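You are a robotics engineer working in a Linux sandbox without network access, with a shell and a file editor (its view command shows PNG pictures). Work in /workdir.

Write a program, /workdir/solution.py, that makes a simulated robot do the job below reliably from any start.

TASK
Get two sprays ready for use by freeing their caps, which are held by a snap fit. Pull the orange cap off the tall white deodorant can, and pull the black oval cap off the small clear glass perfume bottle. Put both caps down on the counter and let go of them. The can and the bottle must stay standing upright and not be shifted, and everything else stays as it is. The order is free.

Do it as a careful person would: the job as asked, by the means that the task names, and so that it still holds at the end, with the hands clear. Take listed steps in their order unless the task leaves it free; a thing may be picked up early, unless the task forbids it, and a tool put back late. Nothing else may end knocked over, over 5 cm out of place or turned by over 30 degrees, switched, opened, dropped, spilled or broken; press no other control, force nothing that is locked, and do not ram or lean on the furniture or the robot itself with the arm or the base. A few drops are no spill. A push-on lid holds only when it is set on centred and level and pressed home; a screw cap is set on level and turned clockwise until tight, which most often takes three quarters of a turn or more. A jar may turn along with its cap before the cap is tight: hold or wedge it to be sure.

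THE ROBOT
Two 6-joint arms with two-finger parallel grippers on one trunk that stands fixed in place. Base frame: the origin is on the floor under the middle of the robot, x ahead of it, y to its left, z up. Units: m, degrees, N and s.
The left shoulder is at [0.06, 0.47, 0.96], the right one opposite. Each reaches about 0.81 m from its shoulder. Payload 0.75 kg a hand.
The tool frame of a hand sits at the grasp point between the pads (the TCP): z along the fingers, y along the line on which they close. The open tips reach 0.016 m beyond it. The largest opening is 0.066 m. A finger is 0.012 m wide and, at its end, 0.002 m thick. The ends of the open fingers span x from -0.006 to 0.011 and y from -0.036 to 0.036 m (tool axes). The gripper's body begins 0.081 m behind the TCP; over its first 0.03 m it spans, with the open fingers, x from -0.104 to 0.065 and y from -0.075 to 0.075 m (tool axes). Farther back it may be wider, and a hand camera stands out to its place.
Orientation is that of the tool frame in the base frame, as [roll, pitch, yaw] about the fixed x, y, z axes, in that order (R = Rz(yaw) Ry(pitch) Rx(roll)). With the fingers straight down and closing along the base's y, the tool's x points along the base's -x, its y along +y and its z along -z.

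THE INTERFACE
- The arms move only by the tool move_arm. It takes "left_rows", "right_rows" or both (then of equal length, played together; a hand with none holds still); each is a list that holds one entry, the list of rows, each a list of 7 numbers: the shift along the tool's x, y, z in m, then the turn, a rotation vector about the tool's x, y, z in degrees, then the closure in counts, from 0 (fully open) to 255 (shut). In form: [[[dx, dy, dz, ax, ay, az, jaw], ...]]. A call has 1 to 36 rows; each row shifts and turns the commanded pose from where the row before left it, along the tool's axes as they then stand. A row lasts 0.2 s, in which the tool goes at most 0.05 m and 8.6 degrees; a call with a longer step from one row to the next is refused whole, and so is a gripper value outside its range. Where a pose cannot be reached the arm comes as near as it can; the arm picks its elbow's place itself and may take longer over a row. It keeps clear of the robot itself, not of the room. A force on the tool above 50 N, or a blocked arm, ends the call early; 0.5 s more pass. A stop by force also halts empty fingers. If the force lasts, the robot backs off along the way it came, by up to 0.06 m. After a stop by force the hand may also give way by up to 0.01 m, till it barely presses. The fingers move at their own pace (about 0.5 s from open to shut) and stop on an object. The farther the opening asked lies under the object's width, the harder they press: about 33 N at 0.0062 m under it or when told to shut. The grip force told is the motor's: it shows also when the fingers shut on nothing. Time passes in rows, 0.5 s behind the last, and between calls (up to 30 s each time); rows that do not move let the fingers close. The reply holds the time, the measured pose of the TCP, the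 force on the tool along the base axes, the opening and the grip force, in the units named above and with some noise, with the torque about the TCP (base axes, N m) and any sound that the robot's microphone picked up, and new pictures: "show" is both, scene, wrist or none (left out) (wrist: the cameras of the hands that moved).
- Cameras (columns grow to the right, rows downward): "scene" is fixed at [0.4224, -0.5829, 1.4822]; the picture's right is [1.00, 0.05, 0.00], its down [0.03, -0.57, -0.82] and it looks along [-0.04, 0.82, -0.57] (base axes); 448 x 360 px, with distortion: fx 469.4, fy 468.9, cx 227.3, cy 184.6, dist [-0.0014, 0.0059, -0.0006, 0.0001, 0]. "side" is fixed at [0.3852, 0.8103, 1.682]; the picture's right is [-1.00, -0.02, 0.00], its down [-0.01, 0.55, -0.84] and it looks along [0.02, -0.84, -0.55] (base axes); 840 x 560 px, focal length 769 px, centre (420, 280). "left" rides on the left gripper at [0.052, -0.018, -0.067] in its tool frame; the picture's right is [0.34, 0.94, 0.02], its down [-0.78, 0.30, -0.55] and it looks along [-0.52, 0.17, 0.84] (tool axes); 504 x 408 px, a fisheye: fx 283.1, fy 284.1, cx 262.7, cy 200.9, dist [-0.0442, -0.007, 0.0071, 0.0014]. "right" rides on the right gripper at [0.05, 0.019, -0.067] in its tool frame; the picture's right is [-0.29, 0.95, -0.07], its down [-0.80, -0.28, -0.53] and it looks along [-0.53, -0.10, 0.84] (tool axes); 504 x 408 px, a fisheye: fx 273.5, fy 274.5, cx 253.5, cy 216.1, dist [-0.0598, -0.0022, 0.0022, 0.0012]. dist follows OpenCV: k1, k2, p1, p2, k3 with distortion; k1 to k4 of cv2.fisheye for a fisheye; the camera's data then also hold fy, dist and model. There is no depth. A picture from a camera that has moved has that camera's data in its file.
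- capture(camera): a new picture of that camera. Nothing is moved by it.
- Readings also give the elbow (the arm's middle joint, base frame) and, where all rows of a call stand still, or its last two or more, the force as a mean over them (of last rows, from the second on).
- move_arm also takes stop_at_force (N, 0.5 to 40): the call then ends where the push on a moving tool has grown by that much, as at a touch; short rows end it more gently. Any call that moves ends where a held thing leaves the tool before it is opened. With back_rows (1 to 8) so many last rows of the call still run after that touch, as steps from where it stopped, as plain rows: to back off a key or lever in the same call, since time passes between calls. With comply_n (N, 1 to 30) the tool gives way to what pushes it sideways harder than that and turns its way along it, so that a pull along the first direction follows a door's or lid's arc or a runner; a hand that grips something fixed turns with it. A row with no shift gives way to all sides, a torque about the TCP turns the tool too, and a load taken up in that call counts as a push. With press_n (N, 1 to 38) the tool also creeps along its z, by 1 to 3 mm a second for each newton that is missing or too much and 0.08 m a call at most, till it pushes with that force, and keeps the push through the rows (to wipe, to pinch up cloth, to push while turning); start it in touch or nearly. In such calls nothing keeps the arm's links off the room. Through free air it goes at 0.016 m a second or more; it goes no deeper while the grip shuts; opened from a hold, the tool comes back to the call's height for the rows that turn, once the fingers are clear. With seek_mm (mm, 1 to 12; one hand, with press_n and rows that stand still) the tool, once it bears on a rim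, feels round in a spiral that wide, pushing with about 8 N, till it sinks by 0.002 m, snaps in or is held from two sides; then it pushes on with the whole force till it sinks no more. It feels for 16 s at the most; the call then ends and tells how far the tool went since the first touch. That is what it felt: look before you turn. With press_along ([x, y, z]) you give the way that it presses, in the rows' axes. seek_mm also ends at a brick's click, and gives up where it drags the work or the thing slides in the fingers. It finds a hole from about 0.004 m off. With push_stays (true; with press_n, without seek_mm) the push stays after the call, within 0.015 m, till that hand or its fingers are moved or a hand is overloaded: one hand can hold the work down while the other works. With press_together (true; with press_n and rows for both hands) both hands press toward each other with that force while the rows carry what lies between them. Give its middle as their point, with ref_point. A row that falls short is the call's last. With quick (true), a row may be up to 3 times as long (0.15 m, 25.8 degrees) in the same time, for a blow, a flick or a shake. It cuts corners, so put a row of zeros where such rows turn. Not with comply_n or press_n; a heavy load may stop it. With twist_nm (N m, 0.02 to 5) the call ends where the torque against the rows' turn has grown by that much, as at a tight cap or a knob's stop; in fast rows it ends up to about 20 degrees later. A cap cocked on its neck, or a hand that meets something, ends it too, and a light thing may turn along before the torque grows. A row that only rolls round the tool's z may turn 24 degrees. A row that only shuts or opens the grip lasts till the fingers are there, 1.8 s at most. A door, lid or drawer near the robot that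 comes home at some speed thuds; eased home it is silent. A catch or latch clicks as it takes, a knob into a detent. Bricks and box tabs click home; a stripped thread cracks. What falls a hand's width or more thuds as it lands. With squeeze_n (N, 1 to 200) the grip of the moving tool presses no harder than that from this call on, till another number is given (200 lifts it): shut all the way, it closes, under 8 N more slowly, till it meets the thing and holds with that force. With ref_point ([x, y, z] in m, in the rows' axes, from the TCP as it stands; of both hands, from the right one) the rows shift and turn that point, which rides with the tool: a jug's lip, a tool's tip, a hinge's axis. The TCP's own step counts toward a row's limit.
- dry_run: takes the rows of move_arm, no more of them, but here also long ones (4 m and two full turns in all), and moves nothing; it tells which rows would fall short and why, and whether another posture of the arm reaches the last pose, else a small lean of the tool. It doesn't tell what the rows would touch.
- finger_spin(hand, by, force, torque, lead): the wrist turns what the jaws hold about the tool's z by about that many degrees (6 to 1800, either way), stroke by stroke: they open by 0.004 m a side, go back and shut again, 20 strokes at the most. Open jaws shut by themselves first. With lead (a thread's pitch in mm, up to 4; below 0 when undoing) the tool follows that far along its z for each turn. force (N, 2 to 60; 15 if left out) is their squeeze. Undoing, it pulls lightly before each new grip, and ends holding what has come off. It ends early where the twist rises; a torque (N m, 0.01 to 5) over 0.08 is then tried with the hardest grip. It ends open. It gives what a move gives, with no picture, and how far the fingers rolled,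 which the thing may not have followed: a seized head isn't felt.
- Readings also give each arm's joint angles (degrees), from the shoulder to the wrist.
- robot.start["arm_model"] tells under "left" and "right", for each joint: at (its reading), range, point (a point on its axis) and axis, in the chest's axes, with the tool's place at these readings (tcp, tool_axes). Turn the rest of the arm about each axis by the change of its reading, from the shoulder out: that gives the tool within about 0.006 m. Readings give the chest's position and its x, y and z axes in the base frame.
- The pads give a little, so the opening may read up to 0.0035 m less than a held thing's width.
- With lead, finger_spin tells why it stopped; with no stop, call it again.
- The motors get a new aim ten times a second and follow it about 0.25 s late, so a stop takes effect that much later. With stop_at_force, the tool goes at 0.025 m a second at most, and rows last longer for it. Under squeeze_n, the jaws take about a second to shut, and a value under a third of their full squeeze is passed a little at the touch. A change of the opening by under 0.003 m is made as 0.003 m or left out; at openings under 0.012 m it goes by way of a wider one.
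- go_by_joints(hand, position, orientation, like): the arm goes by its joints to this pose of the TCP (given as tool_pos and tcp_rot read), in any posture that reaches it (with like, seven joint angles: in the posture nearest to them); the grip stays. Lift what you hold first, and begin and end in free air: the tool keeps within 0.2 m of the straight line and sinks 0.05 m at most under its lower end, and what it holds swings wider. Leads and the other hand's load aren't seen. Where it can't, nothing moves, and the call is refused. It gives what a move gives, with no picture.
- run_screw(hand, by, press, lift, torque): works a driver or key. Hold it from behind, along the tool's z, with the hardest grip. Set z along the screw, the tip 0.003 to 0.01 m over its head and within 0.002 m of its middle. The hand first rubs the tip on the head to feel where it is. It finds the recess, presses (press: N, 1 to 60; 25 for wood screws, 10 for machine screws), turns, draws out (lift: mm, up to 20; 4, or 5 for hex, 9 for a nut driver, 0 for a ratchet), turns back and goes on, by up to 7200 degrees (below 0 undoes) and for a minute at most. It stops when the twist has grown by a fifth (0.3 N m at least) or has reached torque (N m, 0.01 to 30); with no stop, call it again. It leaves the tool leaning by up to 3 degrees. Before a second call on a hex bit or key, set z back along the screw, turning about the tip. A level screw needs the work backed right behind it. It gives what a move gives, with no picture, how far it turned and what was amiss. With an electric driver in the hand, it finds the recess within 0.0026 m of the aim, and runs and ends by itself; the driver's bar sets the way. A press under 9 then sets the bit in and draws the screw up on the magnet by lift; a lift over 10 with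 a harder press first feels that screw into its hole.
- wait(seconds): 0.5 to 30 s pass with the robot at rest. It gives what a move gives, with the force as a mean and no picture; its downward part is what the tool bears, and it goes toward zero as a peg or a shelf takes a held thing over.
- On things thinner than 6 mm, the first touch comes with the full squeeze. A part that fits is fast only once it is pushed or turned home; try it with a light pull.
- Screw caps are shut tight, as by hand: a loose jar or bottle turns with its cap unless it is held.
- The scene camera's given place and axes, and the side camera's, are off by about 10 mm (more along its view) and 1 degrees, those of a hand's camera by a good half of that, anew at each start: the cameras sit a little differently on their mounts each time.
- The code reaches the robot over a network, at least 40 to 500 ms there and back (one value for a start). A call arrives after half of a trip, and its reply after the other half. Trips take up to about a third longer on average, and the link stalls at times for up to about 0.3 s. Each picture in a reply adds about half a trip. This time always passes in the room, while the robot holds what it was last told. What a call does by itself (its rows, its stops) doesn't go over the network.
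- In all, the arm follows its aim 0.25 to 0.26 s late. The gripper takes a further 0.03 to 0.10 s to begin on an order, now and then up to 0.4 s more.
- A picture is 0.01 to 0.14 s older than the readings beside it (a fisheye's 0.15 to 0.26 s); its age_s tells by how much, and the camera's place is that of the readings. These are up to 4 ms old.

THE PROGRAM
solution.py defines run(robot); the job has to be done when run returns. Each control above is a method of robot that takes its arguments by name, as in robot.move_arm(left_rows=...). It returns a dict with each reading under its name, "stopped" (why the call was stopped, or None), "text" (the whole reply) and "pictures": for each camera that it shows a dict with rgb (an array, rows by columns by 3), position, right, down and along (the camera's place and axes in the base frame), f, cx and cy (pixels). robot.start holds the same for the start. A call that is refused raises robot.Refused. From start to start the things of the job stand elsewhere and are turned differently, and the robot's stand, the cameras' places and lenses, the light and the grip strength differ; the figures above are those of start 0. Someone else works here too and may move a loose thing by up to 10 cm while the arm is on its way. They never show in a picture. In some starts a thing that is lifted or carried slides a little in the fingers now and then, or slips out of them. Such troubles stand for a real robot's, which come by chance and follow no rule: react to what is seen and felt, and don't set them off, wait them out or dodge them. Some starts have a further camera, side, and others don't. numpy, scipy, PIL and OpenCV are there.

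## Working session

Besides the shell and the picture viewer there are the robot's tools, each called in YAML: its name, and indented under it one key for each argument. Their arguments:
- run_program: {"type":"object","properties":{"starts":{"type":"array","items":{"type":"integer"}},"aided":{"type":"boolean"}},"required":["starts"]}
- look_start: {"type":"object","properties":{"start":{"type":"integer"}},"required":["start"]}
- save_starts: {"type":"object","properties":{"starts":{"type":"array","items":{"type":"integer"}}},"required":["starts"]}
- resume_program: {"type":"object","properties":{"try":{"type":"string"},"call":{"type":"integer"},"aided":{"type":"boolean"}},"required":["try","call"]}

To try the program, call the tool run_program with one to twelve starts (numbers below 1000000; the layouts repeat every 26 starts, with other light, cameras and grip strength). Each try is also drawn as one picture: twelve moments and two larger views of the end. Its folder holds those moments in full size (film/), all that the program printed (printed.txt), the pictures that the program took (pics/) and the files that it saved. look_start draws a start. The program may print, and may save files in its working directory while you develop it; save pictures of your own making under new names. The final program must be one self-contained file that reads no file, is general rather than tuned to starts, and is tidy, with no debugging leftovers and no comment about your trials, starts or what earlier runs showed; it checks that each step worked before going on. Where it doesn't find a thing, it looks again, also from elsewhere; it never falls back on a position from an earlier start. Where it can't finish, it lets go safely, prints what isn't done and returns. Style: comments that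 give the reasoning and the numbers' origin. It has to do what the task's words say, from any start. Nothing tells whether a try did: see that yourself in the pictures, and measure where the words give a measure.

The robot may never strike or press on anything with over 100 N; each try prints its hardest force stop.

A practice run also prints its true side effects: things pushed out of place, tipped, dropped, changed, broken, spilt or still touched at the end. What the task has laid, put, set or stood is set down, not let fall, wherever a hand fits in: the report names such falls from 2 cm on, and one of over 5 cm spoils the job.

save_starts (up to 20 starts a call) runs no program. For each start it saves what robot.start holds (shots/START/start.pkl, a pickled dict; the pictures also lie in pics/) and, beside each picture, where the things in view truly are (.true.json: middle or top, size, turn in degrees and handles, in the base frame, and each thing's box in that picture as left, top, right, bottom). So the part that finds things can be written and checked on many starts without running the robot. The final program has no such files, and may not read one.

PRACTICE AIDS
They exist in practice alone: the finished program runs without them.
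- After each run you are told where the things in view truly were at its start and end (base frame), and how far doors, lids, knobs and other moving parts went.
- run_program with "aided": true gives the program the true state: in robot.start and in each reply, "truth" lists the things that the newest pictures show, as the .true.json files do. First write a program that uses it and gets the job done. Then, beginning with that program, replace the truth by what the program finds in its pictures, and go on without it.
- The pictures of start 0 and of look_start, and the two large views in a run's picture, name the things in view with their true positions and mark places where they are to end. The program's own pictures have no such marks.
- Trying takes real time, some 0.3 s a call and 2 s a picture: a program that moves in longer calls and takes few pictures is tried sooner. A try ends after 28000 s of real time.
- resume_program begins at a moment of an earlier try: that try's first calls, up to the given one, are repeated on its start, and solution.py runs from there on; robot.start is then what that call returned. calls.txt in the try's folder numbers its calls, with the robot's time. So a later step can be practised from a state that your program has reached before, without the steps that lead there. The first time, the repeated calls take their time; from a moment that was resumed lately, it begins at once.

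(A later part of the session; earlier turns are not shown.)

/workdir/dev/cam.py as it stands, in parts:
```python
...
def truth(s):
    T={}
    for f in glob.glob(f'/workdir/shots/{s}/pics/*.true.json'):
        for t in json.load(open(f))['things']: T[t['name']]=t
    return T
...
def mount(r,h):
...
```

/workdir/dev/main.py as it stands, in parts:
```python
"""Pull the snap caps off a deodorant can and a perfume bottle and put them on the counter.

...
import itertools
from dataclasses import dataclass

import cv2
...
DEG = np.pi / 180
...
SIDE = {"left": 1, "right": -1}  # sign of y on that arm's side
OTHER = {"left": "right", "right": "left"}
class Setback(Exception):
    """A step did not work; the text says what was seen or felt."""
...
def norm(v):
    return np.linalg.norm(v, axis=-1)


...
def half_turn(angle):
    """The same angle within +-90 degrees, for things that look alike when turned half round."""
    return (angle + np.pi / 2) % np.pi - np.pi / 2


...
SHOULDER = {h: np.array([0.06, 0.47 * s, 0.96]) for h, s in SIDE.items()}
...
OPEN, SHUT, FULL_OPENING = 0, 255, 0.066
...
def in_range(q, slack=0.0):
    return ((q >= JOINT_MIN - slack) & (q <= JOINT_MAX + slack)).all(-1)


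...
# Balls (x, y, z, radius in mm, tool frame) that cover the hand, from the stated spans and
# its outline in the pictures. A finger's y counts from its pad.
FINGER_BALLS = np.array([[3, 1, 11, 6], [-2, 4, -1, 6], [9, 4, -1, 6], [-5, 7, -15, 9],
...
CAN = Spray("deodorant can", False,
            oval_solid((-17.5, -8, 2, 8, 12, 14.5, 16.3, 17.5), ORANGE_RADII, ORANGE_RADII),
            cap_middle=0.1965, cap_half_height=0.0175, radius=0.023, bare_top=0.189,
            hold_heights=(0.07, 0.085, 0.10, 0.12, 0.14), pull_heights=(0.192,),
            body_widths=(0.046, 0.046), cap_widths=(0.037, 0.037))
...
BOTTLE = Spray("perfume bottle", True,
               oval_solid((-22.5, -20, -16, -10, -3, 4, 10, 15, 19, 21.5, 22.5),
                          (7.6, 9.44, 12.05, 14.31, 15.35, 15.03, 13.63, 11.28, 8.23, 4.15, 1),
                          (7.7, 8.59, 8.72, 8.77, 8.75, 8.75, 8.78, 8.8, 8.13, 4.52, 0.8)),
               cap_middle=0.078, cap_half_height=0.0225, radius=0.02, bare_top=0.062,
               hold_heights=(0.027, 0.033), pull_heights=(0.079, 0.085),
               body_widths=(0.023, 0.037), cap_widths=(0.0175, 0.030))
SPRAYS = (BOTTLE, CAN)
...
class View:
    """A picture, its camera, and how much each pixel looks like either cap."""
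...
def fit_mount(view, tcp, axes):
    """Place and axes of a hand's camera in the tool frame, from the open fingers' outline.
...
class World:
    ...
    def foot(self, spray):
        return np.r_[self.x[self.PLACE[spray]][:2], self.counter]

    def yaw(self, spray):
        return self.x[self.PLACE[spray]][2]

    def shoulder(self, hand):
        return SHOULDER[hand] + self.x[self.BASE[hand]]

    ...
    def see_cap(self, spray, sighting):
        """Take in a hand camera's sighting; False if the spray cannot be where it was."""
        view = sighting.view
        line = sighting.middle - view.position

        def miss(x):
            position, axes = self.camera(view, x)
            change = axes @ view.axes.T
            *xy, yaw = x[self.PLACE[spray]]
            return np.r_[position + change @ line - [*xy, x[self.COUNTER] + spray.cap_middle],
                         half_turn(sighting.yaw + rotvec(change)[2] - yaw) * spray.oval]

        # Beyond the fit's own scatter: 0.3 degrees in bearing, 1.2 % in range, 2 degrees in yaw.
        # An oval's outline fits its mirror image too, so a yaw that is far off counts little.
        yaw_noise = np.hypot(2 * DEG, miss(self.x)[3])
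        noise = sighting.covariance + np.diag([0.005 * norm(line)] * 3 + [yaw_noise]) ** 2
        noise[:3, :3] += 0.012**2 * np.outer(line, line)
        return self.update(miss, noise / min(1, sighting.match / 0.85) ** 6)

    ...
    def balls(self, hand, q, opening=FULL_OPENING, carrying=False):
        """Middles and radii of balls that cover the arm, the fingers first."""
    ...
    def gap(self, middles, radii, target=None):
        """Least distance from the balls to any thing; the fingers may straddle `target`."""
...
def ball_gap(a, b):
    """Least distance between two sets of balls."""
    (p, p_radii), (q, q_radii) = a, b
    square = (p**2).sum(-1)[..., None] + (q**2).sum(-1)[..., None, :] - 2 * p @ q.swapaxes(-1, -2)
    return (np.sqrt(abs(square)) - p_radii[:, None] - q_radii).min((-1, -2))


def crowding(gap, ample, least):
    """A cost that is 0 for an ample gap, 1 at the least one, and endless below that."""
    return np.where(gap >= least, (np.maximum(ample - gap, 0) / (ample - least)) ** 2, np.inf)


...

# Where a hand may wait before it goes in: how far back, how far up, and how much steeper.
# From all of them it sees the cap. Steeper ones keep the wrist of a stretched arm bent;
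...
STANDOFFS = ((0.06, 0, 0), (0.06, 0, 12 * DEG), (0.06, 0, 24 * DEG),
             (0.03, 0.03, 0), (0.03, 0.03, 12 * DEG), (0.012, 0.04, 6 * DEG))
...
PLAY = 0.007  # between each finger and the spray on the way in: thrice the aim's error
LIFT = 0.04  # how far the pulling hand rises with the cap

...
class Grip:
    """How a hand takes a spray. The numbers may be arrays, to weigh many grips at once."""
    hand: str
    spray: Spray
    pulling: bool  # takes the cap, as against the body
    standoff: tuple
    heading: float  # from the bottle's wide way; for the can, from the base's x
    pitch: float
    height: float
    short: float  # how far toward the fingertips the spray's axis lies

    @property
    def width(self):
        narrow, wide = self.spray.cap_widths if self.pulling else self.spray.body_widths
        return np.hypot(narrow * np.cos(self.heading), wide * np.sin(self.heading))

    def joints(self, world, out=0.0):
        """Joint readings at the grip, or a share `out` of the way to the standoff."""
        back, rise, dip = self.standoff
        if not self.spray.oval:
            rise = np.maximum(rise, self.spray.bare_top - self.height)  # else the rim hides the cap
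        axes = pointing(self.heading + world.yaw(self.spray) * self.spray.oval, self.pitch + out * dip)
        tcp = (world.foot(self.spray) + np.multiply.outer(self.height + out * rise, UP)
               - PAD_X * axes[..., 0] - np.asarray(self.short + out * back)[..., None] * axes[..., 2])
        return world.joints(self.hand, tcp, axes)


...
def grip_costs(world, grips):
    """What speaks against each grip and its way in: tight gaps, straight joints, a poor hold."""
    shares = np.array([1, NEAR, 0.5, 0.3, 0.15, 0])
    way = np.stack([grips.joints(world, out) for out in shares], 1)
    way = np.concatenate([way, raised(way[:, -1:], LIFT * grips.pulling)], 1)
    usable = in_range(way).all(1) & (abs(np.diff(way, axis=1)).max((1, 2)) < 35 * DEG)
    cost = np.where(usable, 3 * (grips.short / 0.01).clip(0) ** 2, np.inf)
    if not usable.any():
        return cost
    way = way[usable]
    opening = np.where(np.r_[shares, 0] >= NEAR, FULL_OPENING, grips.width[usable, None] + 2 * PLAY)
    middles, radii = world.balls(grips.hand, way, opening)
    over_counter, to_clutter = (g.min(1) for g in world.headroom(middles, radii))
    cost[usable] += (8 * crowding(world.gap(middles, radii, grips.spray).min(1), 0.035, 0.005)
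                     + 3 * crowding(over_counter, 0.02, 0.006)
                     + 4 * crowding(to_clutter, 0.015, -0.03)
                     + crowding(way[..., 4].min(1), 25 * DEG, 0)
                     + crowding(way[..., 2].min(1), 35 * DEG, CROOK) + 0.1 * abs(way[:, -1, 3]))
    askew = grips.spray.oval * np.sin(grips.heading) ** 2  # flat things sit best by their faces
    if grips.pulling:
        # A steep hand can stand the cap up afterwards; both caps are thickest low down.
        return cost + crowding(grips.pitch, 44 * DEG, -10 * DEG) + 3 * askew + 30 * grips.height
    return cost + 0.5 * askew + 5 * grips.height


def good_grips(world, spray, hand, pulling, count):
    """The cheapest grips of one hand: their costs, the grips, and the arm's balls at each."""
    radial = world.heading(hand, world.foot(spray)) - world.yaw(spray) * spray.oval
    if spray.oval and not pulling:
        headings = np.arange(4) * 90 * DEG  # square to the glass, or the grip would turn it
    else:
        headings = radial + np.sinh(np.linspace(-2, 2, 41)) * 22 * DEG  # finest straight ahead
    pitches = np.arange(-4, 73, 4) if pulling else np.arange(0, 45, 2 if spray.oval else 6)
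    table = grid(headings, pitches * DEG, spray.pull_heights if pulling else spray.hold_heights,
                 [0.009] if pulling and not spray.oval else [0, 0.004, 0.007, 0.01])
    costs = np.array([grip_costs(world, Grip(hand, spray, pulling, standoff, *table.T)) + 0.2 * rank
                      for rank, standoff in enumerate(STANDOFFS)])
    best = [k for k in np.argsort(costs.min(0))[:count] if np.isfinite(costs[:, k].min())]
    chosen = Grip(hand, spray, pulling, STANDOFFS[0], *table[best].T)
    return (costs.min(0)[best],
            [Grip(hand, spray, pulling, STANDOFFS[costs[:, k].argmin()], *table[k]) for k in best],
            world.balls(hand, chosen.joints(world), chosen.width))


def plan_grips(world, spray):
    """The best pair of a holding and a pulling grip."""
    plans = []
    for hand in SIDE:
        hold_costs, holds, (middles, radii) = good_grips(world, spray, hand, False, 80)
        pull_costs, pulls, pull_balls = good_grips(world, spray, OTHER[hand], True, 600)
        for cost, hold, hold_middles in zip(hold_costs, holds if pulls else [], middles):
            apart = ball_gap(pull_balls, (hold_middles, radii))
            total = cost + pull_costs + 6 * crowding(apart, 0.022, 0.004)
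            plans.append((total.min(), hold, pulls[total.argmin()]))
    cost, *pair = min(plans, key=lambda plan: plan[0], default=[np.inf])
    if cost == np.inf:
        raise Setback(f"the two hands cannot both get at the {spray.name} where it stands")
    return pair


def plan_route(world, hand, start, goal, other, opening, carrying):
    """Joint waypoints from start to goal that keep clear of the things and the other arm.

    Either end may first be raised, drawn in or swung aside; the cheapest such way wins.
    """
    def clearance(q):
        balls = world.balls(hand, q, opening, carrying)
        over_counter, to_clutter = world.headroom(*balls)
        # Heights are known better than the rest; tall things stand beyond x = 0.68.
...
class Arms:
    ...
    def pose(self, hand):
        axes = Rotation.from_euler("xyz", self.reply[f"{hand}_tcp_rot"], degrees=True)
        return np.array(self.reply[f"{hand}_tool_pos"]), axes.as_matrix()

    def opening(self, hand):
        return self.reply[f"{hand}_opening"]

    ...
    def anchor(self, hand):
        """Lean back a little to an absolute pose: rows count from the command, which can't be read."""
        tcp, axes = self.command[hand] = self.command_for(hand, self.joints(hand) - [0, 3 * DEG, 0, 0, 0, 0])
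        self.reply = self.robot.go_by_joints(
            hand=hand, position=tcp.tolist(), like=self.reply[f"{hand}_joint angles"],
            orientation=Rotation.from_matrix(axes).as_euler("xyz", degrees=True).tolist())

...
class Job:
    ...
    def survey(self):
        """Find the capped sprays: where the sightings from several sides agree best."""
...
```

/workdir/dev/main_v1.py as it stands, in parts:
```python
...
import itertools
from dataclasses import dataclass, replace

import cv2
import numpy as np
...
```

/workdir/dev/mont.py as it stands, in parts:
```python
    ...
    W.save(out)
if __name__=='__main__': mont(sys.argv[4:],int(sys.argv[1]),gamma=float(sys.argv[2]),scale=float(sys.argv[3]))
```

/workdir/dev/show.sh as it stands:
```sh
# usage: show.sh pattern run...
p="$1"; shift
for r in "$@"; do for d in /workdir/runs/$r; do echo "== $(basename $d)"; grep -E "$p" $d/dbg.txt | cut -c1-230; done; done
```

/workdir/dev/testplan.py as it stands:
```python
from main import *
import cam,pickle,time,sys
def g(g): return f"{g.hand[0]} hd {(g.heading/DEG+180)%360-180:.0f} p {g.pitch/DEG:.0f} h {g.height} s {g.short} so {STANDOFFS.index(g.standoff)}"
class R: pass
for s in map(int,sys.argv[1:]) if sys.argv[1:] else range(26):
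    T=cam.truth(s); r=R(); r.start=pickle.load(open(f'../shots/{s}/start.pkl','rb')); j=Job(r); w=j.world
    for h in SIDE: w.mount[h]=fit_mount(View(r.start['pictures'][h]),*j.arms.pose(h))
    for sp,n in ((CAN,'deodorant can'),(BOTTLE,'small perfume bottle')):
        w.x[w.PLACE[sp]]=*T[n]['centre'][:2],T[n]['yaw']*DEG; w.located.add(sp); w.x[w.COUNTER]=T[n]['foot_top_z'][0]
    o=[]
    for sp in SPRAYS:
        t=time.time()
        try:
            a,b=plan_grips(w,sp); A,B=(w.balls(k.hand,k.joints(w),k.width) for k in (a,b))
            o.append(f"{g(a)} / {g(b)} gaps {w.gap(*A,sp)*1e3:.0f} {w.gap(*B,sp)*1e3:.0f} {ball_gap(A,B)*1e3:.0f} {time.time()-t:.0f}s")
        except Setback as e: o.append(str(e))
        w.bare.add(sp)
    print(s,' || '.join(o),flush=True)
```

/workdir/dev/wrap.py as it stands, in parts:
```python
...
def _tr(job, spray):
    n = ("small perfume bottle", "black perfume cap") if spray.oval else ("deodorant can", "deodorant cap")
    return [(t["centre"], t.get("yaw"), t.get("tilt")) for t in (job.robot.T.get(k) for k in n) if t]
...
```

View /workdir/m.png

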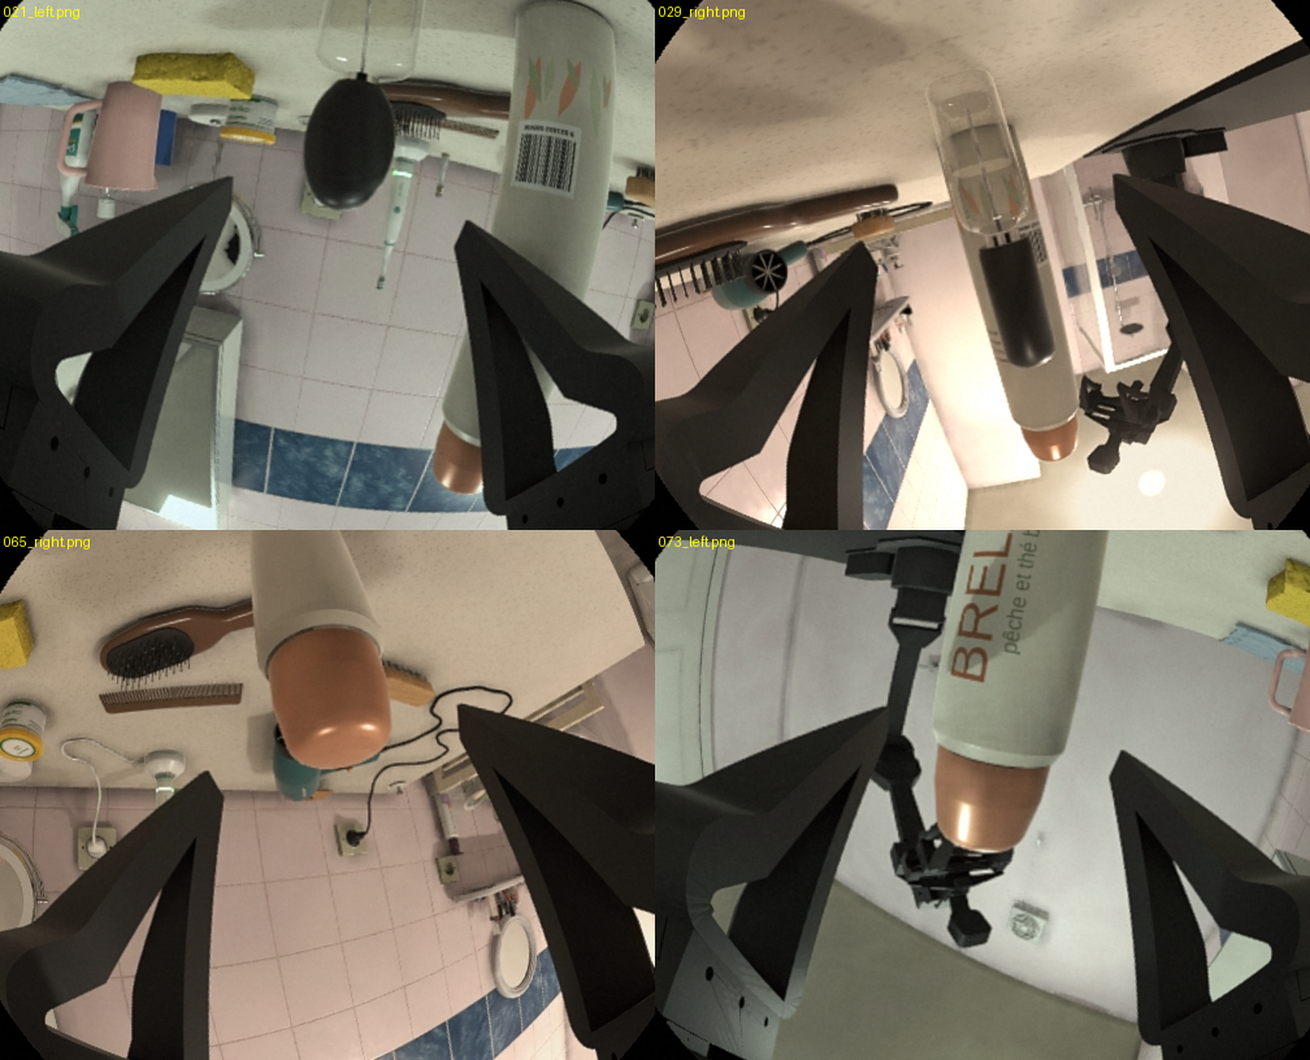

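```bash
cd /workdir/dev; cat > dbgplan.py <<'E'
from main import *
import main,cam,pickle,time,sys
def g(g): return f"{g.hand[0]} hd {(g.heading/DEG+180)%360-180:.0f} p {g.pitch/DEG:.0f} h {g.height} s {g.short} so {main.STANDOFFS.index(g.standoff)}"
class R: pass
def mk(s):
    T=cam.truth(s); r=R(); r.start=pickle.load(open(f'../shots/{s}/start.pkl','rb')); j=Job(r); w=j.world
    for h in SIDE: w.mount[h]=fit_mount(View(r.start['pictures'][h]),*j.arms.pose(h))
    for sp,n in ((CAN,'deodorant can'),(BOTTLE,'small perfume bottle')):
        w.x[w.PLACE[sp]]=*T[n]['centre'][:2],T[n]['yaw']*DEG; w.located.add(sp); w.x[w.COUNTER]=T[n]['foot_top_z'][0]
    return w
if __name__=="__main__":
  for s in map(int,sys.argv[1:]):
    w=mk(s); w.bare.add(CAN)
    for h in SIDE:
        for p in (False,True):
            c,G,B=good_grips(w,BOTTLE,h,p,600)
            print(s,h,p,len(c),[(round(float(x),1),g(y)) for x,y in zip(c[:3],G)])
E
python3 dbgplan.py 18 20 15 13
```

```text
18 left False 0 []
18 left True 1 [(20.2, 'l hd 98 p -4 h 0.079 s 0.01 so 1')]
18 right False 70 [(1.0, 'r hd -180 p 44 h 0.033 s 0.0 so 0'), (1.0, 'r hd -180 p 42 h 0.033 s 0.0 so 0'), (1.1, 'r hd -180 p 44 h 0.033 s 0.004 so 0')]
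18 right True 600 [(2.7, 'r hd -169 p 52 h 0.079 s 0.0 so 0'), (2.7, 'r hd -164 p 52 h 0.079 s 0.0 so 0'), (2.8, 'r hd -164 p 48 h 0.079 s 0.0 so 0')]
20 left False 0 []
20 left True 0 []
20 right False 96 [(0.4, 'r hd -180 p 40 h 0.033 s 0.0 so 0'), (0.4, 'r hd -180 p 42 h 0.033 s 0.0 so 0'), (0.6, 'r hd -180 p 44 h 0.033 s 0.0 so 0')]
20 right True 600 [(2.4, 'r hd 179 p 56 h 0.079 s 0.0 so 0'), (2.4, 'r hd 179 p 52 h 0.079 s 0.0 so 0'), (2.5, 'r hd 179 p 48 h 0.079 s 0.0 so 0')]
15 left False 0 []
15 left True 473 [(7.4, 'l hd 87 p 8 h 0.079 s 0.0 so 0'), (7.5, 'l hd 87 p 12 h 0.079 s 0.004 so 0'), (7.5, 'l hd 87 p 12 h 0.079 s 0.0 so 0')]
15 right False 102 [(0.4, 'r hd -180 p 40 h 0.033 s 0.0 so 0'), (0.4, 'r hd -180 p 42 h 0.033 s 0.0 so 0'), (0.6, 'r hd -180 p 44 h 0.033 s 0.0 so 0')]
15 right True 600 [(2.4, 'r hd -178 p 56 h 0.079 s 0.0 so 0'), (2.4, 'r hd 177 p 56 h 0.079 s 0.0 so 0'), (2.4, 'r hd -178 p 52 h 0.079 s 0.0 so 0')]
13 left False 0 []
13 left True 114 [(9.4, 'l hd 45 p 24 h 0.079 s 0.0 so 5'), (9.6, 'l hd 45 p 24 h 0.085 s 0.0 so 5'), (10.2, 'l hd 45 p 28 h 0.079 s 0.004 so 5')]
13 right False 116 [(0.3, 'r hd -180 p 38 h 0.033 s 0.0 so 0'), (0.3, 'r hd -180 p 40 h 0.033 s 0.0 so 0'), (0.4, 'r hd -180 p 42 h 0.033 s 0.0 so 0')]
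13 right True 600 [(2.4, 'r hd 179 p 72 h 0.079 s 0.0 so 0'), (2.4, 'r hd 179 p 68 h 0.079 s 0.0 so 0'), (2.4, 'r hd 179 p 64 h 0.079 s 0.0 so 0')]
```

```bash
cd /workdir/dev; cp main.py main_v2.py
ls ../runs/018_start1055; cat > replay.py <<'E'
from main import *
import pickle,glob,sys,cam
np.set_printoptions(precision=1,suppress=True,linewidth=200)
class R:
    Refused=KeyError
    def capture(s,camera): return s.cur
E=[]
for d in sorted(sum([glob.glob('../runs/'+p) for p in sys.argv[1:]],[])):
    L=pickle.load(open(d+'/log.pkl','rb')); r=R(); r.start=L[0][2]; j=Job(r); w=j.world
    T={t['name']:t for t in r.start['truth']}
    for h in SIDE: w.mount[h]=fit_mount(View(r.start['pictures'][h]),*j.arms.pose(h))
    caps=[]; last=r.start
    for n,k,x in L[1:]:
        if n=='capture': caps.append((k['camera'],x,last))
        else: last=x
    it=iter(caps); v0=j.view
    def view(c):
        cc,r.cur,j.arms.reply=next(it); assert c==cc; return v0(c)
    j.view=view; j.go_to_lookout=lambda *a:None
    j.survey(); o=[]
    for sp,n in ((BOTTLE,'small perfume bottle'),(CAN,'deodorant can')):
        t=np.r_[T[n]['centre'][:2],T[n]['foot_top_z'][0]]
        o+=[*(w.foot(sp)-t)[:2]*1e3]+[(norm(w.foot(sp)-w.shoulder(h))-norm(t-SHOULDER[h]))*1e3 for h in SIDE]
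    o+=[(w.counter-t[2])*1e3,half_turn(w.yaw(BOTTLE)-T['small perfume bottle']['yaw']*DEG)/DEG]; E.append(o)
print('bot x y rL rR can x y rL rR z yaw'); print(np.mean(E,0)); print(np.std(E,0)); print(abs(np.array(E)).max(0))
E
python3 replay.py '017*' '018*' '012*' & 
mkdir -p t; sed 's/noise\[:3, :3\] += 0.012\*\*2 \* np.outer(line, line)/noise[:3, :3] += (0.09*norm(line))**2 * np.outer(line, line)/' main.py > t/main.py; cp replay.py cam.py kin.py t/; sleep 1; python3 t/replay.py '017*' '018*' '012*'; wait
```

```text
calls.txt
dbg.txt
film
film.png
log.pkl
pics
printed.txt
solution.py
state12.pkl
state27.pkl
state32.pkl
state60.pkl
state66.pkl
state76.pkl
bot x y rL rR can x y rL rR z yaw
[ 4.  -1.5  3.7  2.5  3.  -0.3  2.6  1.9 -1.1  2.6]
[3.3 3.  3.2 3.6 3.1 3.3 3.6 3.3 1.2 2.3]
[ 9.6  7.3  8.8  8.6 10.4  6.  10.   6.6  4.3  7.6]
bot x y rL rR can x y rL rR z yaw
[ 3.  -1.1  2.6  1.8  2.3 -0.4  1.8  1.1 -0.7  2.5]
[3.  2.7 2.5 3.1 2.7 3.  2.9 2.8 1.2 2.1]
[7.7 5.8 6.  6.9 7.6 5.7 7.1 5.7 3.7 6.6]
```

```bash
cd /workdir/dev; rm -rf t; python3 - <<'E'
s=open('main.py').read()
def rep(a,b):
    global s
    assert s.count(a)==1,a
    s=s.replace(a,b)
rep('''        # Beyond the fit's own scatter: 0.3 degrees in bearing, 1.2 % in range, 2 degrees in yaw.
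''','''        # Beyond the fit's own scatter: 0.3 degrees in bearing, 2 degrees in yaw, and half a
        # pixel in size, which makes 9 % in range for each metre of it.
''')
rep("noise[:3, :3] += 0.012**2 * np.outer(line, line)","noise[:3, :3] += (0.09 * norm(line)) ** 2 * np.outer(line, line)")
rep(s[s.index("# Where a hand may wait"):s.index("LIFT = 0.04")],'''class Standoff(NamedTuple):
    """Where a hand waits, with the cap in view, before it goes in."""
    back: float
    rise: float
    dip: float  # how much steeper it points
    play: float = 0.007  # between each finger and the spray on the way in: thrice the aim's error
    wide_open: bool = True  # while it looks


# Steeper standoffs keep the wrist of a stretched arm bent. Those from above, and at last the
# narrow ones, serve where the other spray leaves no room behind or beside the hand.
STANDOFFS = (Standoff(0.06, 0, 0), Standoff(0.06, 0, 12 * DEG), Standoff(0.06, 0, 24 * DEG),
             Standoff(0.03, 0.03, 0), Standoff(0.03, 0.03, 12 * DEG), Standoff(0.012, 0.04, 6 * DEG),
             Standoff(0.06, 0, 0, 0.004, False), Standoff(0.04, 0.02, 0, 0.004, False))
NEAR = 0.7  # share of the way out to the standoff at which the hand has its last look
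''')
rep("from dataclasses import dataclass\n","from dataclasses import dataclass, replace\nfrom typing import NamedTuple\n")
rep("    standoff: tuple\n","    standoff: Standoff\n")
rep('''    def joints(self, world, out=0.0):
''','''    def opening(self, looking=False):
        narrow = self.width + 2 * self.standoff.play
        return np.maximum(narrow, FULL_OPENING * (looking & self.standoff.wide_open))

    def joints(self, world, out=0.0):
''')
rep("back, rise, dip = self.standoff\n","back, rise, dip = self.standoff[:3]\n")
rep("opening = np.where(np.r_[shares, 0] >= NEAR, FULL_OPENING, grips.width[usable, None] + 2 * PLAY)","opening = grips.opening(np.r_[shares, 0][:, None] >= NEAR).T[usable]")
rep("grips.spray).min(1), 0.035, 0.005)","grips.spray).min(1), 0.035, 0.002)")
rep("[0, 0.004, 0.007, 0.01])","[0, 0.004, 0.007, 0.01, 0.014])")
rep("hold_heights=(0.027, 0.033)","hold_heights=(0.027, 0.033, 0.039)")
open('main.py','w').write(s)
E
sed -i 's/^def g(g).*/def g(g): return f"{g.hand[0]} hd {(g.heading\/DEG+180)%360-180:.0f} p {g.pitch\/DEG:.0f} h {g.height} s {g.short} so {STANDOFFS.index(g.standoff)}"/' testplan.py; python3 dbgplan.py 18 20 | grep left;  python3 testplan.py 18 20 15 13 8 2 16
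```

```text
18 left False 0 []
18 left True 88 [(14.6, 'l hd 98 p 4 h 0.079 s 0.004 so 6'), (14.7, 'l hd 98 p 0 h 0.085 s 0.004 so 0'), (14.7, 'l hd 98 p 8 h 0.079 s 0.004 so 6')]
20 left False 0 []
20 left True 0 []
18 the two hands cannot both get at the perfume bottle where it stands || l hd -86 p 18 h 0.07 s 0.0 so 0 / r hd 46 p 56 h 0.192 s 0.009 so 0 gaps 34 57 42 4s
20 the two hands cannot both get at the perfume bottle where it stands || l hd -102 p 18 h 0.07 s 0.0 so 0 / r hd 43 p 72 h 0.192 s 0.009 so 0 gaps 38 59 46 5s
15 r hd -180 p 32 h 0.033 s 0.004 so 0 / l hd 70 p 36 h 0.085 s 0.004 so 0 gaps 44 12 6 4s || l hd -117 p 18 h 0.07 s 0.0 so 0 / r hd 51 p 44 h 0.192 s 0.009 so 0 gaps 38 50 53 5s
13 r hd -180 p 38 h 0.027 s 0.004 so 0 / l hd -4 p 16 h 0.085 s 0.004 so 5 gaps 38 9 11 3s || r hd -26 p 18 h 0.07 s 0.0 so 0 / l hd -61 p 68 h 0.192 s 0.009 so 0 gaps 38 47 22 5s
8 r hd -180 p 34 h 0.027 s 0.004 so 0 / l hd 52 p 20 h 0.085 s 0.004 so 4 gaps 42 31 11 3s || l hd -127 p 18 h 0.07 s 0.0 so 0 / r hd 55 p 60 h 0.192 s 0.009 so 0 gaps 38 57 57 5s
2 l hd 0 p 28 h 0.039 s 0.004 so 5 / r hd -177 p 68 h 0.085 s 0.004 so 0 gaps 26 58 13 4s || l hd -136 p 18 h 0.07 s 0.0 so 0 / r hd 57 p 44 h 0.192 s 0.009 so 0 gaps 38 57 52 6s
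16 r hd -180 p 34 h 0.027 s 0.004 so 0 / l hd 38 p 8 h 0.085 s 0.007 so 0 gaps 42 35 13 3s || l hd -128 p 18 h 0.07 s 0.0 so 0 / r hd 60 p 44 h 0.192 s 0.009 so 0 gaps 38 55 54 5s
```

```bash
cd /workdir/dev; cat > front.py <<'E'
from dbgplan import *
np.set_printoptions(precision=1,suppress=True,linewidth=200)
for s in (18,20):
    w=mk(s); w.bare.add(CAN)
    hc,H,(hm,hr)=good_grips(w,BOTTLE,'right',False,400)
    rows=[]
    for hd in np.arange(-40,10,3):
      for p in range(-4,50,4):
        for h in (.079,.085):
          for sh in (0,.004,.007,.01,.014):
            G=Grip('left',BOTTLE,True,STANDOFFS[6],hd*DEG-w.yaw(BOTTLE),p*DEG,h,sh)
            way=np.array([G.joints(w,o) for o in (1,.7,.5,.3,.15,0)])
            if not in_range(way).all(): continue
            m,r=w.balls('left',way,G.opening()); gp=w.gap(m,r,BOTTLE)
            k=gp.argmin(); each=[w.gap(m[k,i:i+1],r[i:i+1]) if i>=18 else norm(m[k,i,:2]-w.foot(CAN)[:2])-.023-r[i] for i in range(len(r))]
            ap=ball_gap((hm,hr),w.balls('left',way[-1],G.width)); j=ap.argmax()
            rows.append([hd,p,h*1e3,sh*1e3,gp.min()*1e3,np.argmin(each),ap.max()*1e3,H[j].pitch/DEG,H[j].height*1e3,H[j].short*1e3])
    rows=np.array(rows); print(s,'hd p h sh gap ball apart hp hh hs'); print(rows[np.argsort(-np.minimum(rows[:,4],rows[:,6]))[:6]])
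E
python3 front.py
```

```text
18 hd p h sh gap ball apart hp hh hs
[[ -4.   24.   85.   14.    6.8   5.    7.1  24.   33.   14. ]
 [ -7.   16.   85.   14.    6.2   5.    6.1  28.   27.   14. ]
 [ -4.   20.   85.   14.    7.9   5.    5.9  24.   33.   14. ]
 [ -7.   20.   85.   14.    5.2   5.    7.3  24.   33.   14. ]
 [ -7.   12.   85.   14.    7.    5.    5.   28.   27.   14. ]
 [-10.    8.   85.   14.    4.9   5.    4.6  28.   27.   14. ]]
20 hd p h sh gap ball apart hp hh hs
[[-25.   12.   79.   14.    2.3   5.   11.2  30.   33.   14. ]
 [-25.   12.   85.   14.    2.3   5.   13.7  34.   27.   14. ]
 [-25.    4.   79.   14.    2.3   5.    9.3  30.   33.   14. ]
 [-25.    4.   85.   14.    2.3   5.   12.3  30.   33.   14. ]
 [-25.    8.   79.   14.    2.3   5.   10.3  30.   33.   14. ]
 [-25.    8.   85.   14.    2.3   5.   13.   30.   33.   14. ]]
```

```bash
cd /workdir/dev; cat > ed.py <<'E'
s=open('/workdir/dev/main.py').read()
def rep(a,b):
    global s
    assert s.count(a)==1,(s.count(a),a)
    s=s.replace(a,b)
def span(a,z,b):
    global s
    assert s.count(a)==1,(s.count(a),a)
    i=s.index(a); j=s.index(z,i); s=s[:i]+b+s[j:]
def save(): open('/workdir/dev/main.py','w').write(s)
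E
python3 - <<'E'
from ed import *
rep("0, 0.004, False), Standoff(0.04, 0.02, 0, 0.004, False)","0, 0.003, False), Standoff(0.04, 0.02, 0, 0.003, False)")
rep("0.035, 0.002)","0.035, 0)")
rep("np.linspace(-2, 2, 41)","np.linspace(-2, 2, 61)")
span("    plans = []\n","def plan_route",'''    least, best = np.inf, None
    for hand in SIDE:
        hold_costs, holds, (middles, radii) = good_grips(world, spray, hand, False)
        if not holds:
            continue
        pull_costs, pulls, pull_balls = good_grips(world, spray, OTHER[hand], True)
        for cost, hold, hold_middles in zip(hold_costs, holds, middles):
            if not pulls or cost + pull_costs[0] >= least:
                break
            apart = ball_gap(pull_balls, (hold_middles, radii))
            total = cost + pull_costs + 6 * crowding(apart, 0.022, 0.003)
            if total.min() < least:
                least, best = total.min(), (hold, pulls[total.argmin()])
    if best is None:
        raise Setback(f"the two hands cannot both get at the {spray.name} where it stands")
    return best


''')
rep("def good_grips(world, spray, hand, pulling, count):","def good_grips(world, spray, hand, pulling, count=800):")
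save()
E
cat > rndplan.py <<'E'
from dbgplan import *
w=mk(0); rng=np.random.default_rng(int(sys.argv[1])); n=0; t=time.time()
while n<int(sys.argv[2]):
    b=np.r_[rng.uniform(.42,.53),np.clip(rng.normal(-.147,.047),-.24,-.05),rng.normal(92,10)*DEG]; c=np.r_[rng.uniform(.345,.56),rng.normal(.075,.08),0]
    if norm(b[:2]-c[:2])<.065: continue
    n+=1; w.x[w.PLACE[BOTTLE]]=b; w.x[w.PLACE[CAN]]=c; w.bare=set()
    for sp in SPRAYS:
        far=max(norm((w.foot(sp)-SHOULDER[h])[:2]) for h in SIDE)
        if sp is CAN and far<.79 and norm(b[:2]-c[:2])>.1: continue
        try:
            a,p=plan_grips(w,sp); A,B=(w.balls(k.hand,k.joints(w),k.width) for k in (a,p))
            if max(a.short,p.short)>.01 or not(a.standoff.wide_open and p.standoff.wide_open): print('tight',sp.name[:4],(b*1e3)[:2].round(),(c*1e3)[:2].round(),g(a),'/',g(p))
        except Setback: print('FAIL',sp.name[:4],(b*1e3)[:2].round(),round(b[2]/DEG),(c*1e3)[:2].round(),round(far,3),flush=True)
        w.bare.add(sp)
print(n,time.time()-t)
E
export OMP_NUM_THREADS=1; (python3 testplan.py 18 20; python3 rndplan.py 1 50) & python3 rndplan.py 2 50; wait
```

```text
18 r hd -180 p 26 h 0.033 s 0.01 so 0 / l hd 94 p 24 h 0.085 s 0.01 so 6 gaps 34 4 5 2s || l hd -87 p 18 h 0.07 s 0.0 so 0 / r hd 46 p 44 h 0.192 s 0.009 so 0 gaps 33 57 42 6s
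20 r hd -180 p 38 h 0.027 s 0.004 so 0 / l hd 58 p 8 h 0.085 s 0.007 so 6 gaps 38 4 6 1s || l hd -104 p 18 h 0.07 s 0.0 so 0 / r hd 43 p 52 h 0.192 s 0.009 so 0 gaps 38 57 46 6s
tight perf [518. -62.] [452.  30.] r hd 0 p 26 h 0.033 s 0.01 so 0 / l hd -85 p 16 h 0.085 s 0.014 so 0
FAIL perf [ 497. -214.] 94 [525.  82.] 0.812
FAIL perf [ 512. -219.] 67 [441. 279.] 0.824
FAIL deod [ 512. -219.] 67 [441. 279.] 0.84
tight perf [ 526. -189.] [464. 108.] r hd 0 p 36 h 0.033 s 0.0 so 0 / l hd -172 p 12 h 0.085 s 0.014 so 0
tight perf [ 526. -189.] [483. 163.] r hd 0 p 36 h 0.033 s 0.0 so 0 / l hd -171 p 8 h 0.085 s 0.014 so 0
FAIL perf [ 521. -240.] 93 [369. 166.] 0.846
FAIL perf [ 474. -137.] 81 [446. -75.] 0.735
FAIL perf [ 489. -220.] 94 [351. 173.] 0.813
FAIL perf [ 461. -240.] 92 [393. 164.] 0.815
FAIL deod [ 463. -121.] 81 [530. 237.] 0.849
FAIL perf [ 486. -129.] 85 [399. -26.] 0.736
FAIL perf [ 526. -193.] 89 [459.  23.] 0.81
50 212.79866862297058
tight perf [ 450. -153.] [383. -26.] r hd 0 p 34 h 0.027 s 0.007 so 0 / l hd -101 p 4 h 0.085 s 0.014 so 0
FAIL perf [ 494. -240.] 96 [350. -38.] 0.832
50 207.91086649894714
```

```bash
cd /workdir/dev; python3 - <<'E'
import pickle,glob
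L=pickle.load(open('../runs/018_start1055/log.pkl','rb'))
for k in range(35,41):
    n,kw,r=L[k]; print(k,n,[(a,len(b[0])) for a,b in kw.items() if 'rows' in a],r['clock'],r['left_tool_pos'],r['left_opening'],r['right_tool_pos'],r['right_force'])
print([ (t['name'],t['centre']) for t in L[46][2].get('truth',[]) if 'cap' in t['name']])
E
grep -h "stopped" ../runs/01[278]*/dbg.txt | cut -c1-250 | head; sh show.sh "slid" '017*' '018*' | grep -v == | awk '{$1="";$2="";printf "%s;", $0}'
```

```text
35 move_arm [('right_rows', 6), ('left_rows', 6)] 73.7 [0.4319, -0.0998, 0.9719] 0.0292 [0.4495, -0.1055, 0.901] [2.9, -0.7, 2.4]
36 move_arm [('left_rows', 4)] 75.2 [0.4318, -0.1, 0.9833] 0.0292 [0.4495, -0.1054, 0.901] [2.6, -0.4, 1.4]
37 move_arm [('left_rows', 24)] 80.5 [0.2899, 0.1668, 0.9475] 0.0 [0.4494, -0.1051, 0.9011] [-8.4, -2.7, -0.9]
38 move_arm [('left_rows', 4)] 82.5 [0.29, 0.1669, 0.9475] 0.066 [0.4494, -0.1051, 0.9011] [-1.1, -1.0, 0.9]
39 move_arm [('left_rows', 14)] 86.2 [0.3285, 0.2702, 1.2161] 0.066 [0.4494, -0.1051, 0.9011] [-0.6, -1.3, 0.0]
40 move_arm [('right_rows', 4)] 87.9 [0.3285, 0.2702, 1.2161] 0.066 [0.4494, -0.1051, 0.9011] [-1.5, -1.6, 1.0]
[('deodorant cap', [0.432, -0.012, 1.053])]
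   !! 79 stopped in row 1 (right hand): the held thing left the tool; the commanded pose is now the measured one
  setback in put_down stopped in row 1 (right hand): the held thing left the tool; the commanded pose is now the measured one
    raise Setback(self.reply["stopped"])
<run_path>.Setback: stopped in row 1 (right hand): the held thing left the tool; the commanded pose is now the measured one
   !! 42 stops so far: 1, the hardest at 50 N | stopped in row 2 (left hand): the force on the tool passed its limit at 50 N (the readings are from after the stop); the commanded pose is now the measured one
   !! 44 stops so far: 1, the hardest at 50 N | stopped in row 2 (left hand): the force on the tool passed its limit at 50 N (the readings are from after the stop); the commanded pose is now the measured one
   !! 91 stops so far: 2, the hardest at 50 N | stopped in row 3 (left hand): the force on the tool passed its limit at 50 N (the readings are from after the stop); the commanded pose is now the measured one
   !! 40 stops so far: 1, the hardest at 50 N | stopped in row 2 (left hand): the force on the tool passed its limit at 50 N (the readings are from after the stop); the commanded pose is now the measured one
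   !! 37 heard: thud | stopped in row 19 (left hand): the held thing left the tool; the commanded pose is now the measured one
  setback in put_down the left arm was stopped in row 19 (left hand): the held thing left the tool; the commanded pose is now the measured one
  right [-0.8 1.1 -0.2];  left [-1.4 0.3 0.7];  left [ 0.2 0.5 -1.8];  right [ 0.9 -1.2 -1.1];  left [ 0.2 -0.9 -0.7];  right [-0.8 1.1 -1.4];  left [ 0.9 -1.1 1.4];  right [0.7 0.3 0. ];  right [-0.7 0. -1.6];  left [-1.1 -0.5 -0.7];  left [ 1.8 -1.3 13.8];  right [-0.5 -1. 13.9];  right [3.1 4.3 5.9];  left [3.5 2.3 4.8];  right [-0.8 -0.2 -1.2];  left [ 1.3 1.1 -3. ];  left [-0.3 -0.5 1.4];  right [ 0.8 -1.6 -0.9];  right [ 0.4 -0.1 0.2];  left [-1.5 -0.3 -2.3];  right [-0.6 -0.8 16.8];  left [-2.8 4.5 18.1];  left [ 0.5 0.8 -2.1];  right [-0.6 2. 8.6];  left [-3.4 -3.6 -5.4];  right [-0.3 -1.2 -0.9];  left [-0.7 0.1 -0.3];  right [1.3 0.6 9.8];  left [-1.8 1.9 10. ];  right [1.6 0.6 7. ];  left [-0.8 -2.5 8.7];  right [-0.3 -0.7 -0.6];  left [-0.6 0.8 -1.2];  right [-0.8 -0.5 0.1];  left [ 0.4 -0.5 -0.1];  left [ 0.2 0. -0.8];  right [-0.3 -0.2 0.4];  left [-1.5 0.2 -5.9];  right [ 0.4 -1.5 -1. ];  left [-0.7 1.4 1.5];  left [-0. -0.1 -1.2];  right [-0.9 0.4 -1.7];  right [-0.4 -0.2 -0.5];  left [ 0.5 0.8 -4.1];  right [ 0.3 -0.4 -0.4];  left [0.9 0.4 0.9];  left [ 0.8 -1. 10.1];  right [0.3 4.6 2.8];  right [-0.4 -1. 0. ];  right [-1.3 1.4 -0.1];  left [ 0.6 -0.1 1.8];  right [ 0.1 -0.5 -1.9];  left [2.7 1.6 0.1];  right [-0.9 0.6 0.7];  left [-0.4 2. -2.4];  left [ 0.8 -1.2 10.5];  right [-1.7 -0.9 13.7];  right [-0.7 0.3 -0.2];  left [ 0.2 1.5 -1.3];  right [ 0.7 1. -0. ];  left [-0.6 -0.8 -1.6];
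```

```bash
cd /workdir/dev; for d in ../runs/01[78]*; do echo -n "$(basename $d): "; grep -E "slid|stopped in|settle" $d/dbg.txt | awk '/slid/{printf "%s %s%s%s%s%s ", $1,substr($3,1,1),$4," "$5," "$6," "$7} /settle/{printf "(%s) ",$1} /!!/{printf "STOP%s ",$2}'; echo; done
```

```text
017_start1: #25 r[-0.8 1.1 -0.2]  (#25) #30 l[-1.4 0.3 0.7]  (#31) #62 l[ 0.2 0.5 -1.8] (#62) #67 r[ 0.9 -1.2 -1.1] (#68) 
017_start10: #25 l[ 0.2 -0.9 -0.7] (#25) #30 r[-0.8 1.1 -1.4]  (#30) #67 l[ 0.9 -1.1 1.4] (#69) #74 r[0.7 0.3 0. ] (#74) 
017_start11: #25 r[-0.7 0. -1.6]  (#25) #30 l[-1.1 -0.5 -0.7]  (#31) STOP42 #74 l[ 1.8 -1.3 13.8] (#76) #81 r[-0.5 -1. 13.9]  (#82) #117 r[3.1 4.3 5.9]  (#118) #123 l[3.5 2.3 4.8]  (#124) 
017_start2: #25 r[-0.8 -0.2 -1.2]  (#25) #30 l[ 1.3 1.1 -3. (#32) #62 l[-0.3 -0.5 1.4]  (#62) #67 r[ 0.8 -1.6 -0.9] (#68) 
017_start3: #25 r[ 0.4 -0.1 0.2] (#25) #30 l[-1.5 -0.3 -2.3]  (#35) STOP44 #76 r[-0.6 -0.8 16.8]  (#77) #82 l[-2.8 4.5 18.1]  (#85) STOP91 #97 l[ 0.5 0.8 -2.1] (#97) #130 r[-0.6 2. 8.6]  (#135) #140 l[-3.4 -3.6 -5.4]  (#142) 
017_start5: #26 r[-0.3 -1.2 -0.9]  (#26) #31 l[-0.7 0.1 -0.3]  (#31) STOP40 #72 r[1.3 0.6 9.8]  (#75) #80 l[-1.8 1.9 10. ] (#81) #119 r[1.6 0.6 7. ] (#120) #126 l[-0.8 -2.5 8.7]  (#128) 
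017_start6: #25 r[-0.3 -0.7 -0.6]  (#25) #30 l[-0.6 0.8 -1.2]  (#30) #66 r[-0.8 -0.5 0.1]  (#66) #71 l[ 0.4 -0.5 -0.1] (#71) #87 l[ 0.2 0. -0.8] (#87) 
017_start8: #25 r[-0.3 -0.2 0.4]  (#25) #30 l[-1.5 0.2 -5.9]  (#32) #64 r[ 0.4 -1.5 -1. (#64) #69 l[-0.7 1.4 1.5]  (#69) 
018_start1053: #38 l[-0. -0.1 -1.2]  (#38) #43 r[-0.9 0.4 -1.7]  (#43) #77 r[-0.4 -0.2 -0.5]  (#77) #82 l[ 0.5 0.8 -4.1] (#83) 
018_start1055: #25 r[ 0.3 -0.4 -0.4] (#25) #30 l[0.9 0.4 0.9]  (#30) STOP37 #57 l[ 0.8 -1. 10.1] (#58) #63 r[0.3 4.6 2.8]  (#64) #74 r[-0.4 -1. 0. ] (#74) 
018_start1056: #37 r[-1.3 1.4 -0.1]  (#37) #42 l[ 0.6 -0.1 1.8] (#42) 
018_start1057: #37 r[ 0.1 -0.5 -1.9] (#37) #42 l[2.7 1.6 0.1]  (#43) 
018_start1062: #25 r[-0.9 0.6 0.7]  (#25) #30 l[-0.4 2. -2.4]  (#30) STOP34 #69 l[ 0.8 -1.2 10.5] (#71) #76 r[-1.7 -0.9 13.7]  (#77) 
018_start1065: #25 r[-0.7 0.3 -0.2]  (#25) #30 l[ 0.2 1.5 -1.3] (#31) #66 r[ 0.7 1. -0. (#66) #71 l[-0.6 -0.8 -1.6]  (#71) 
```

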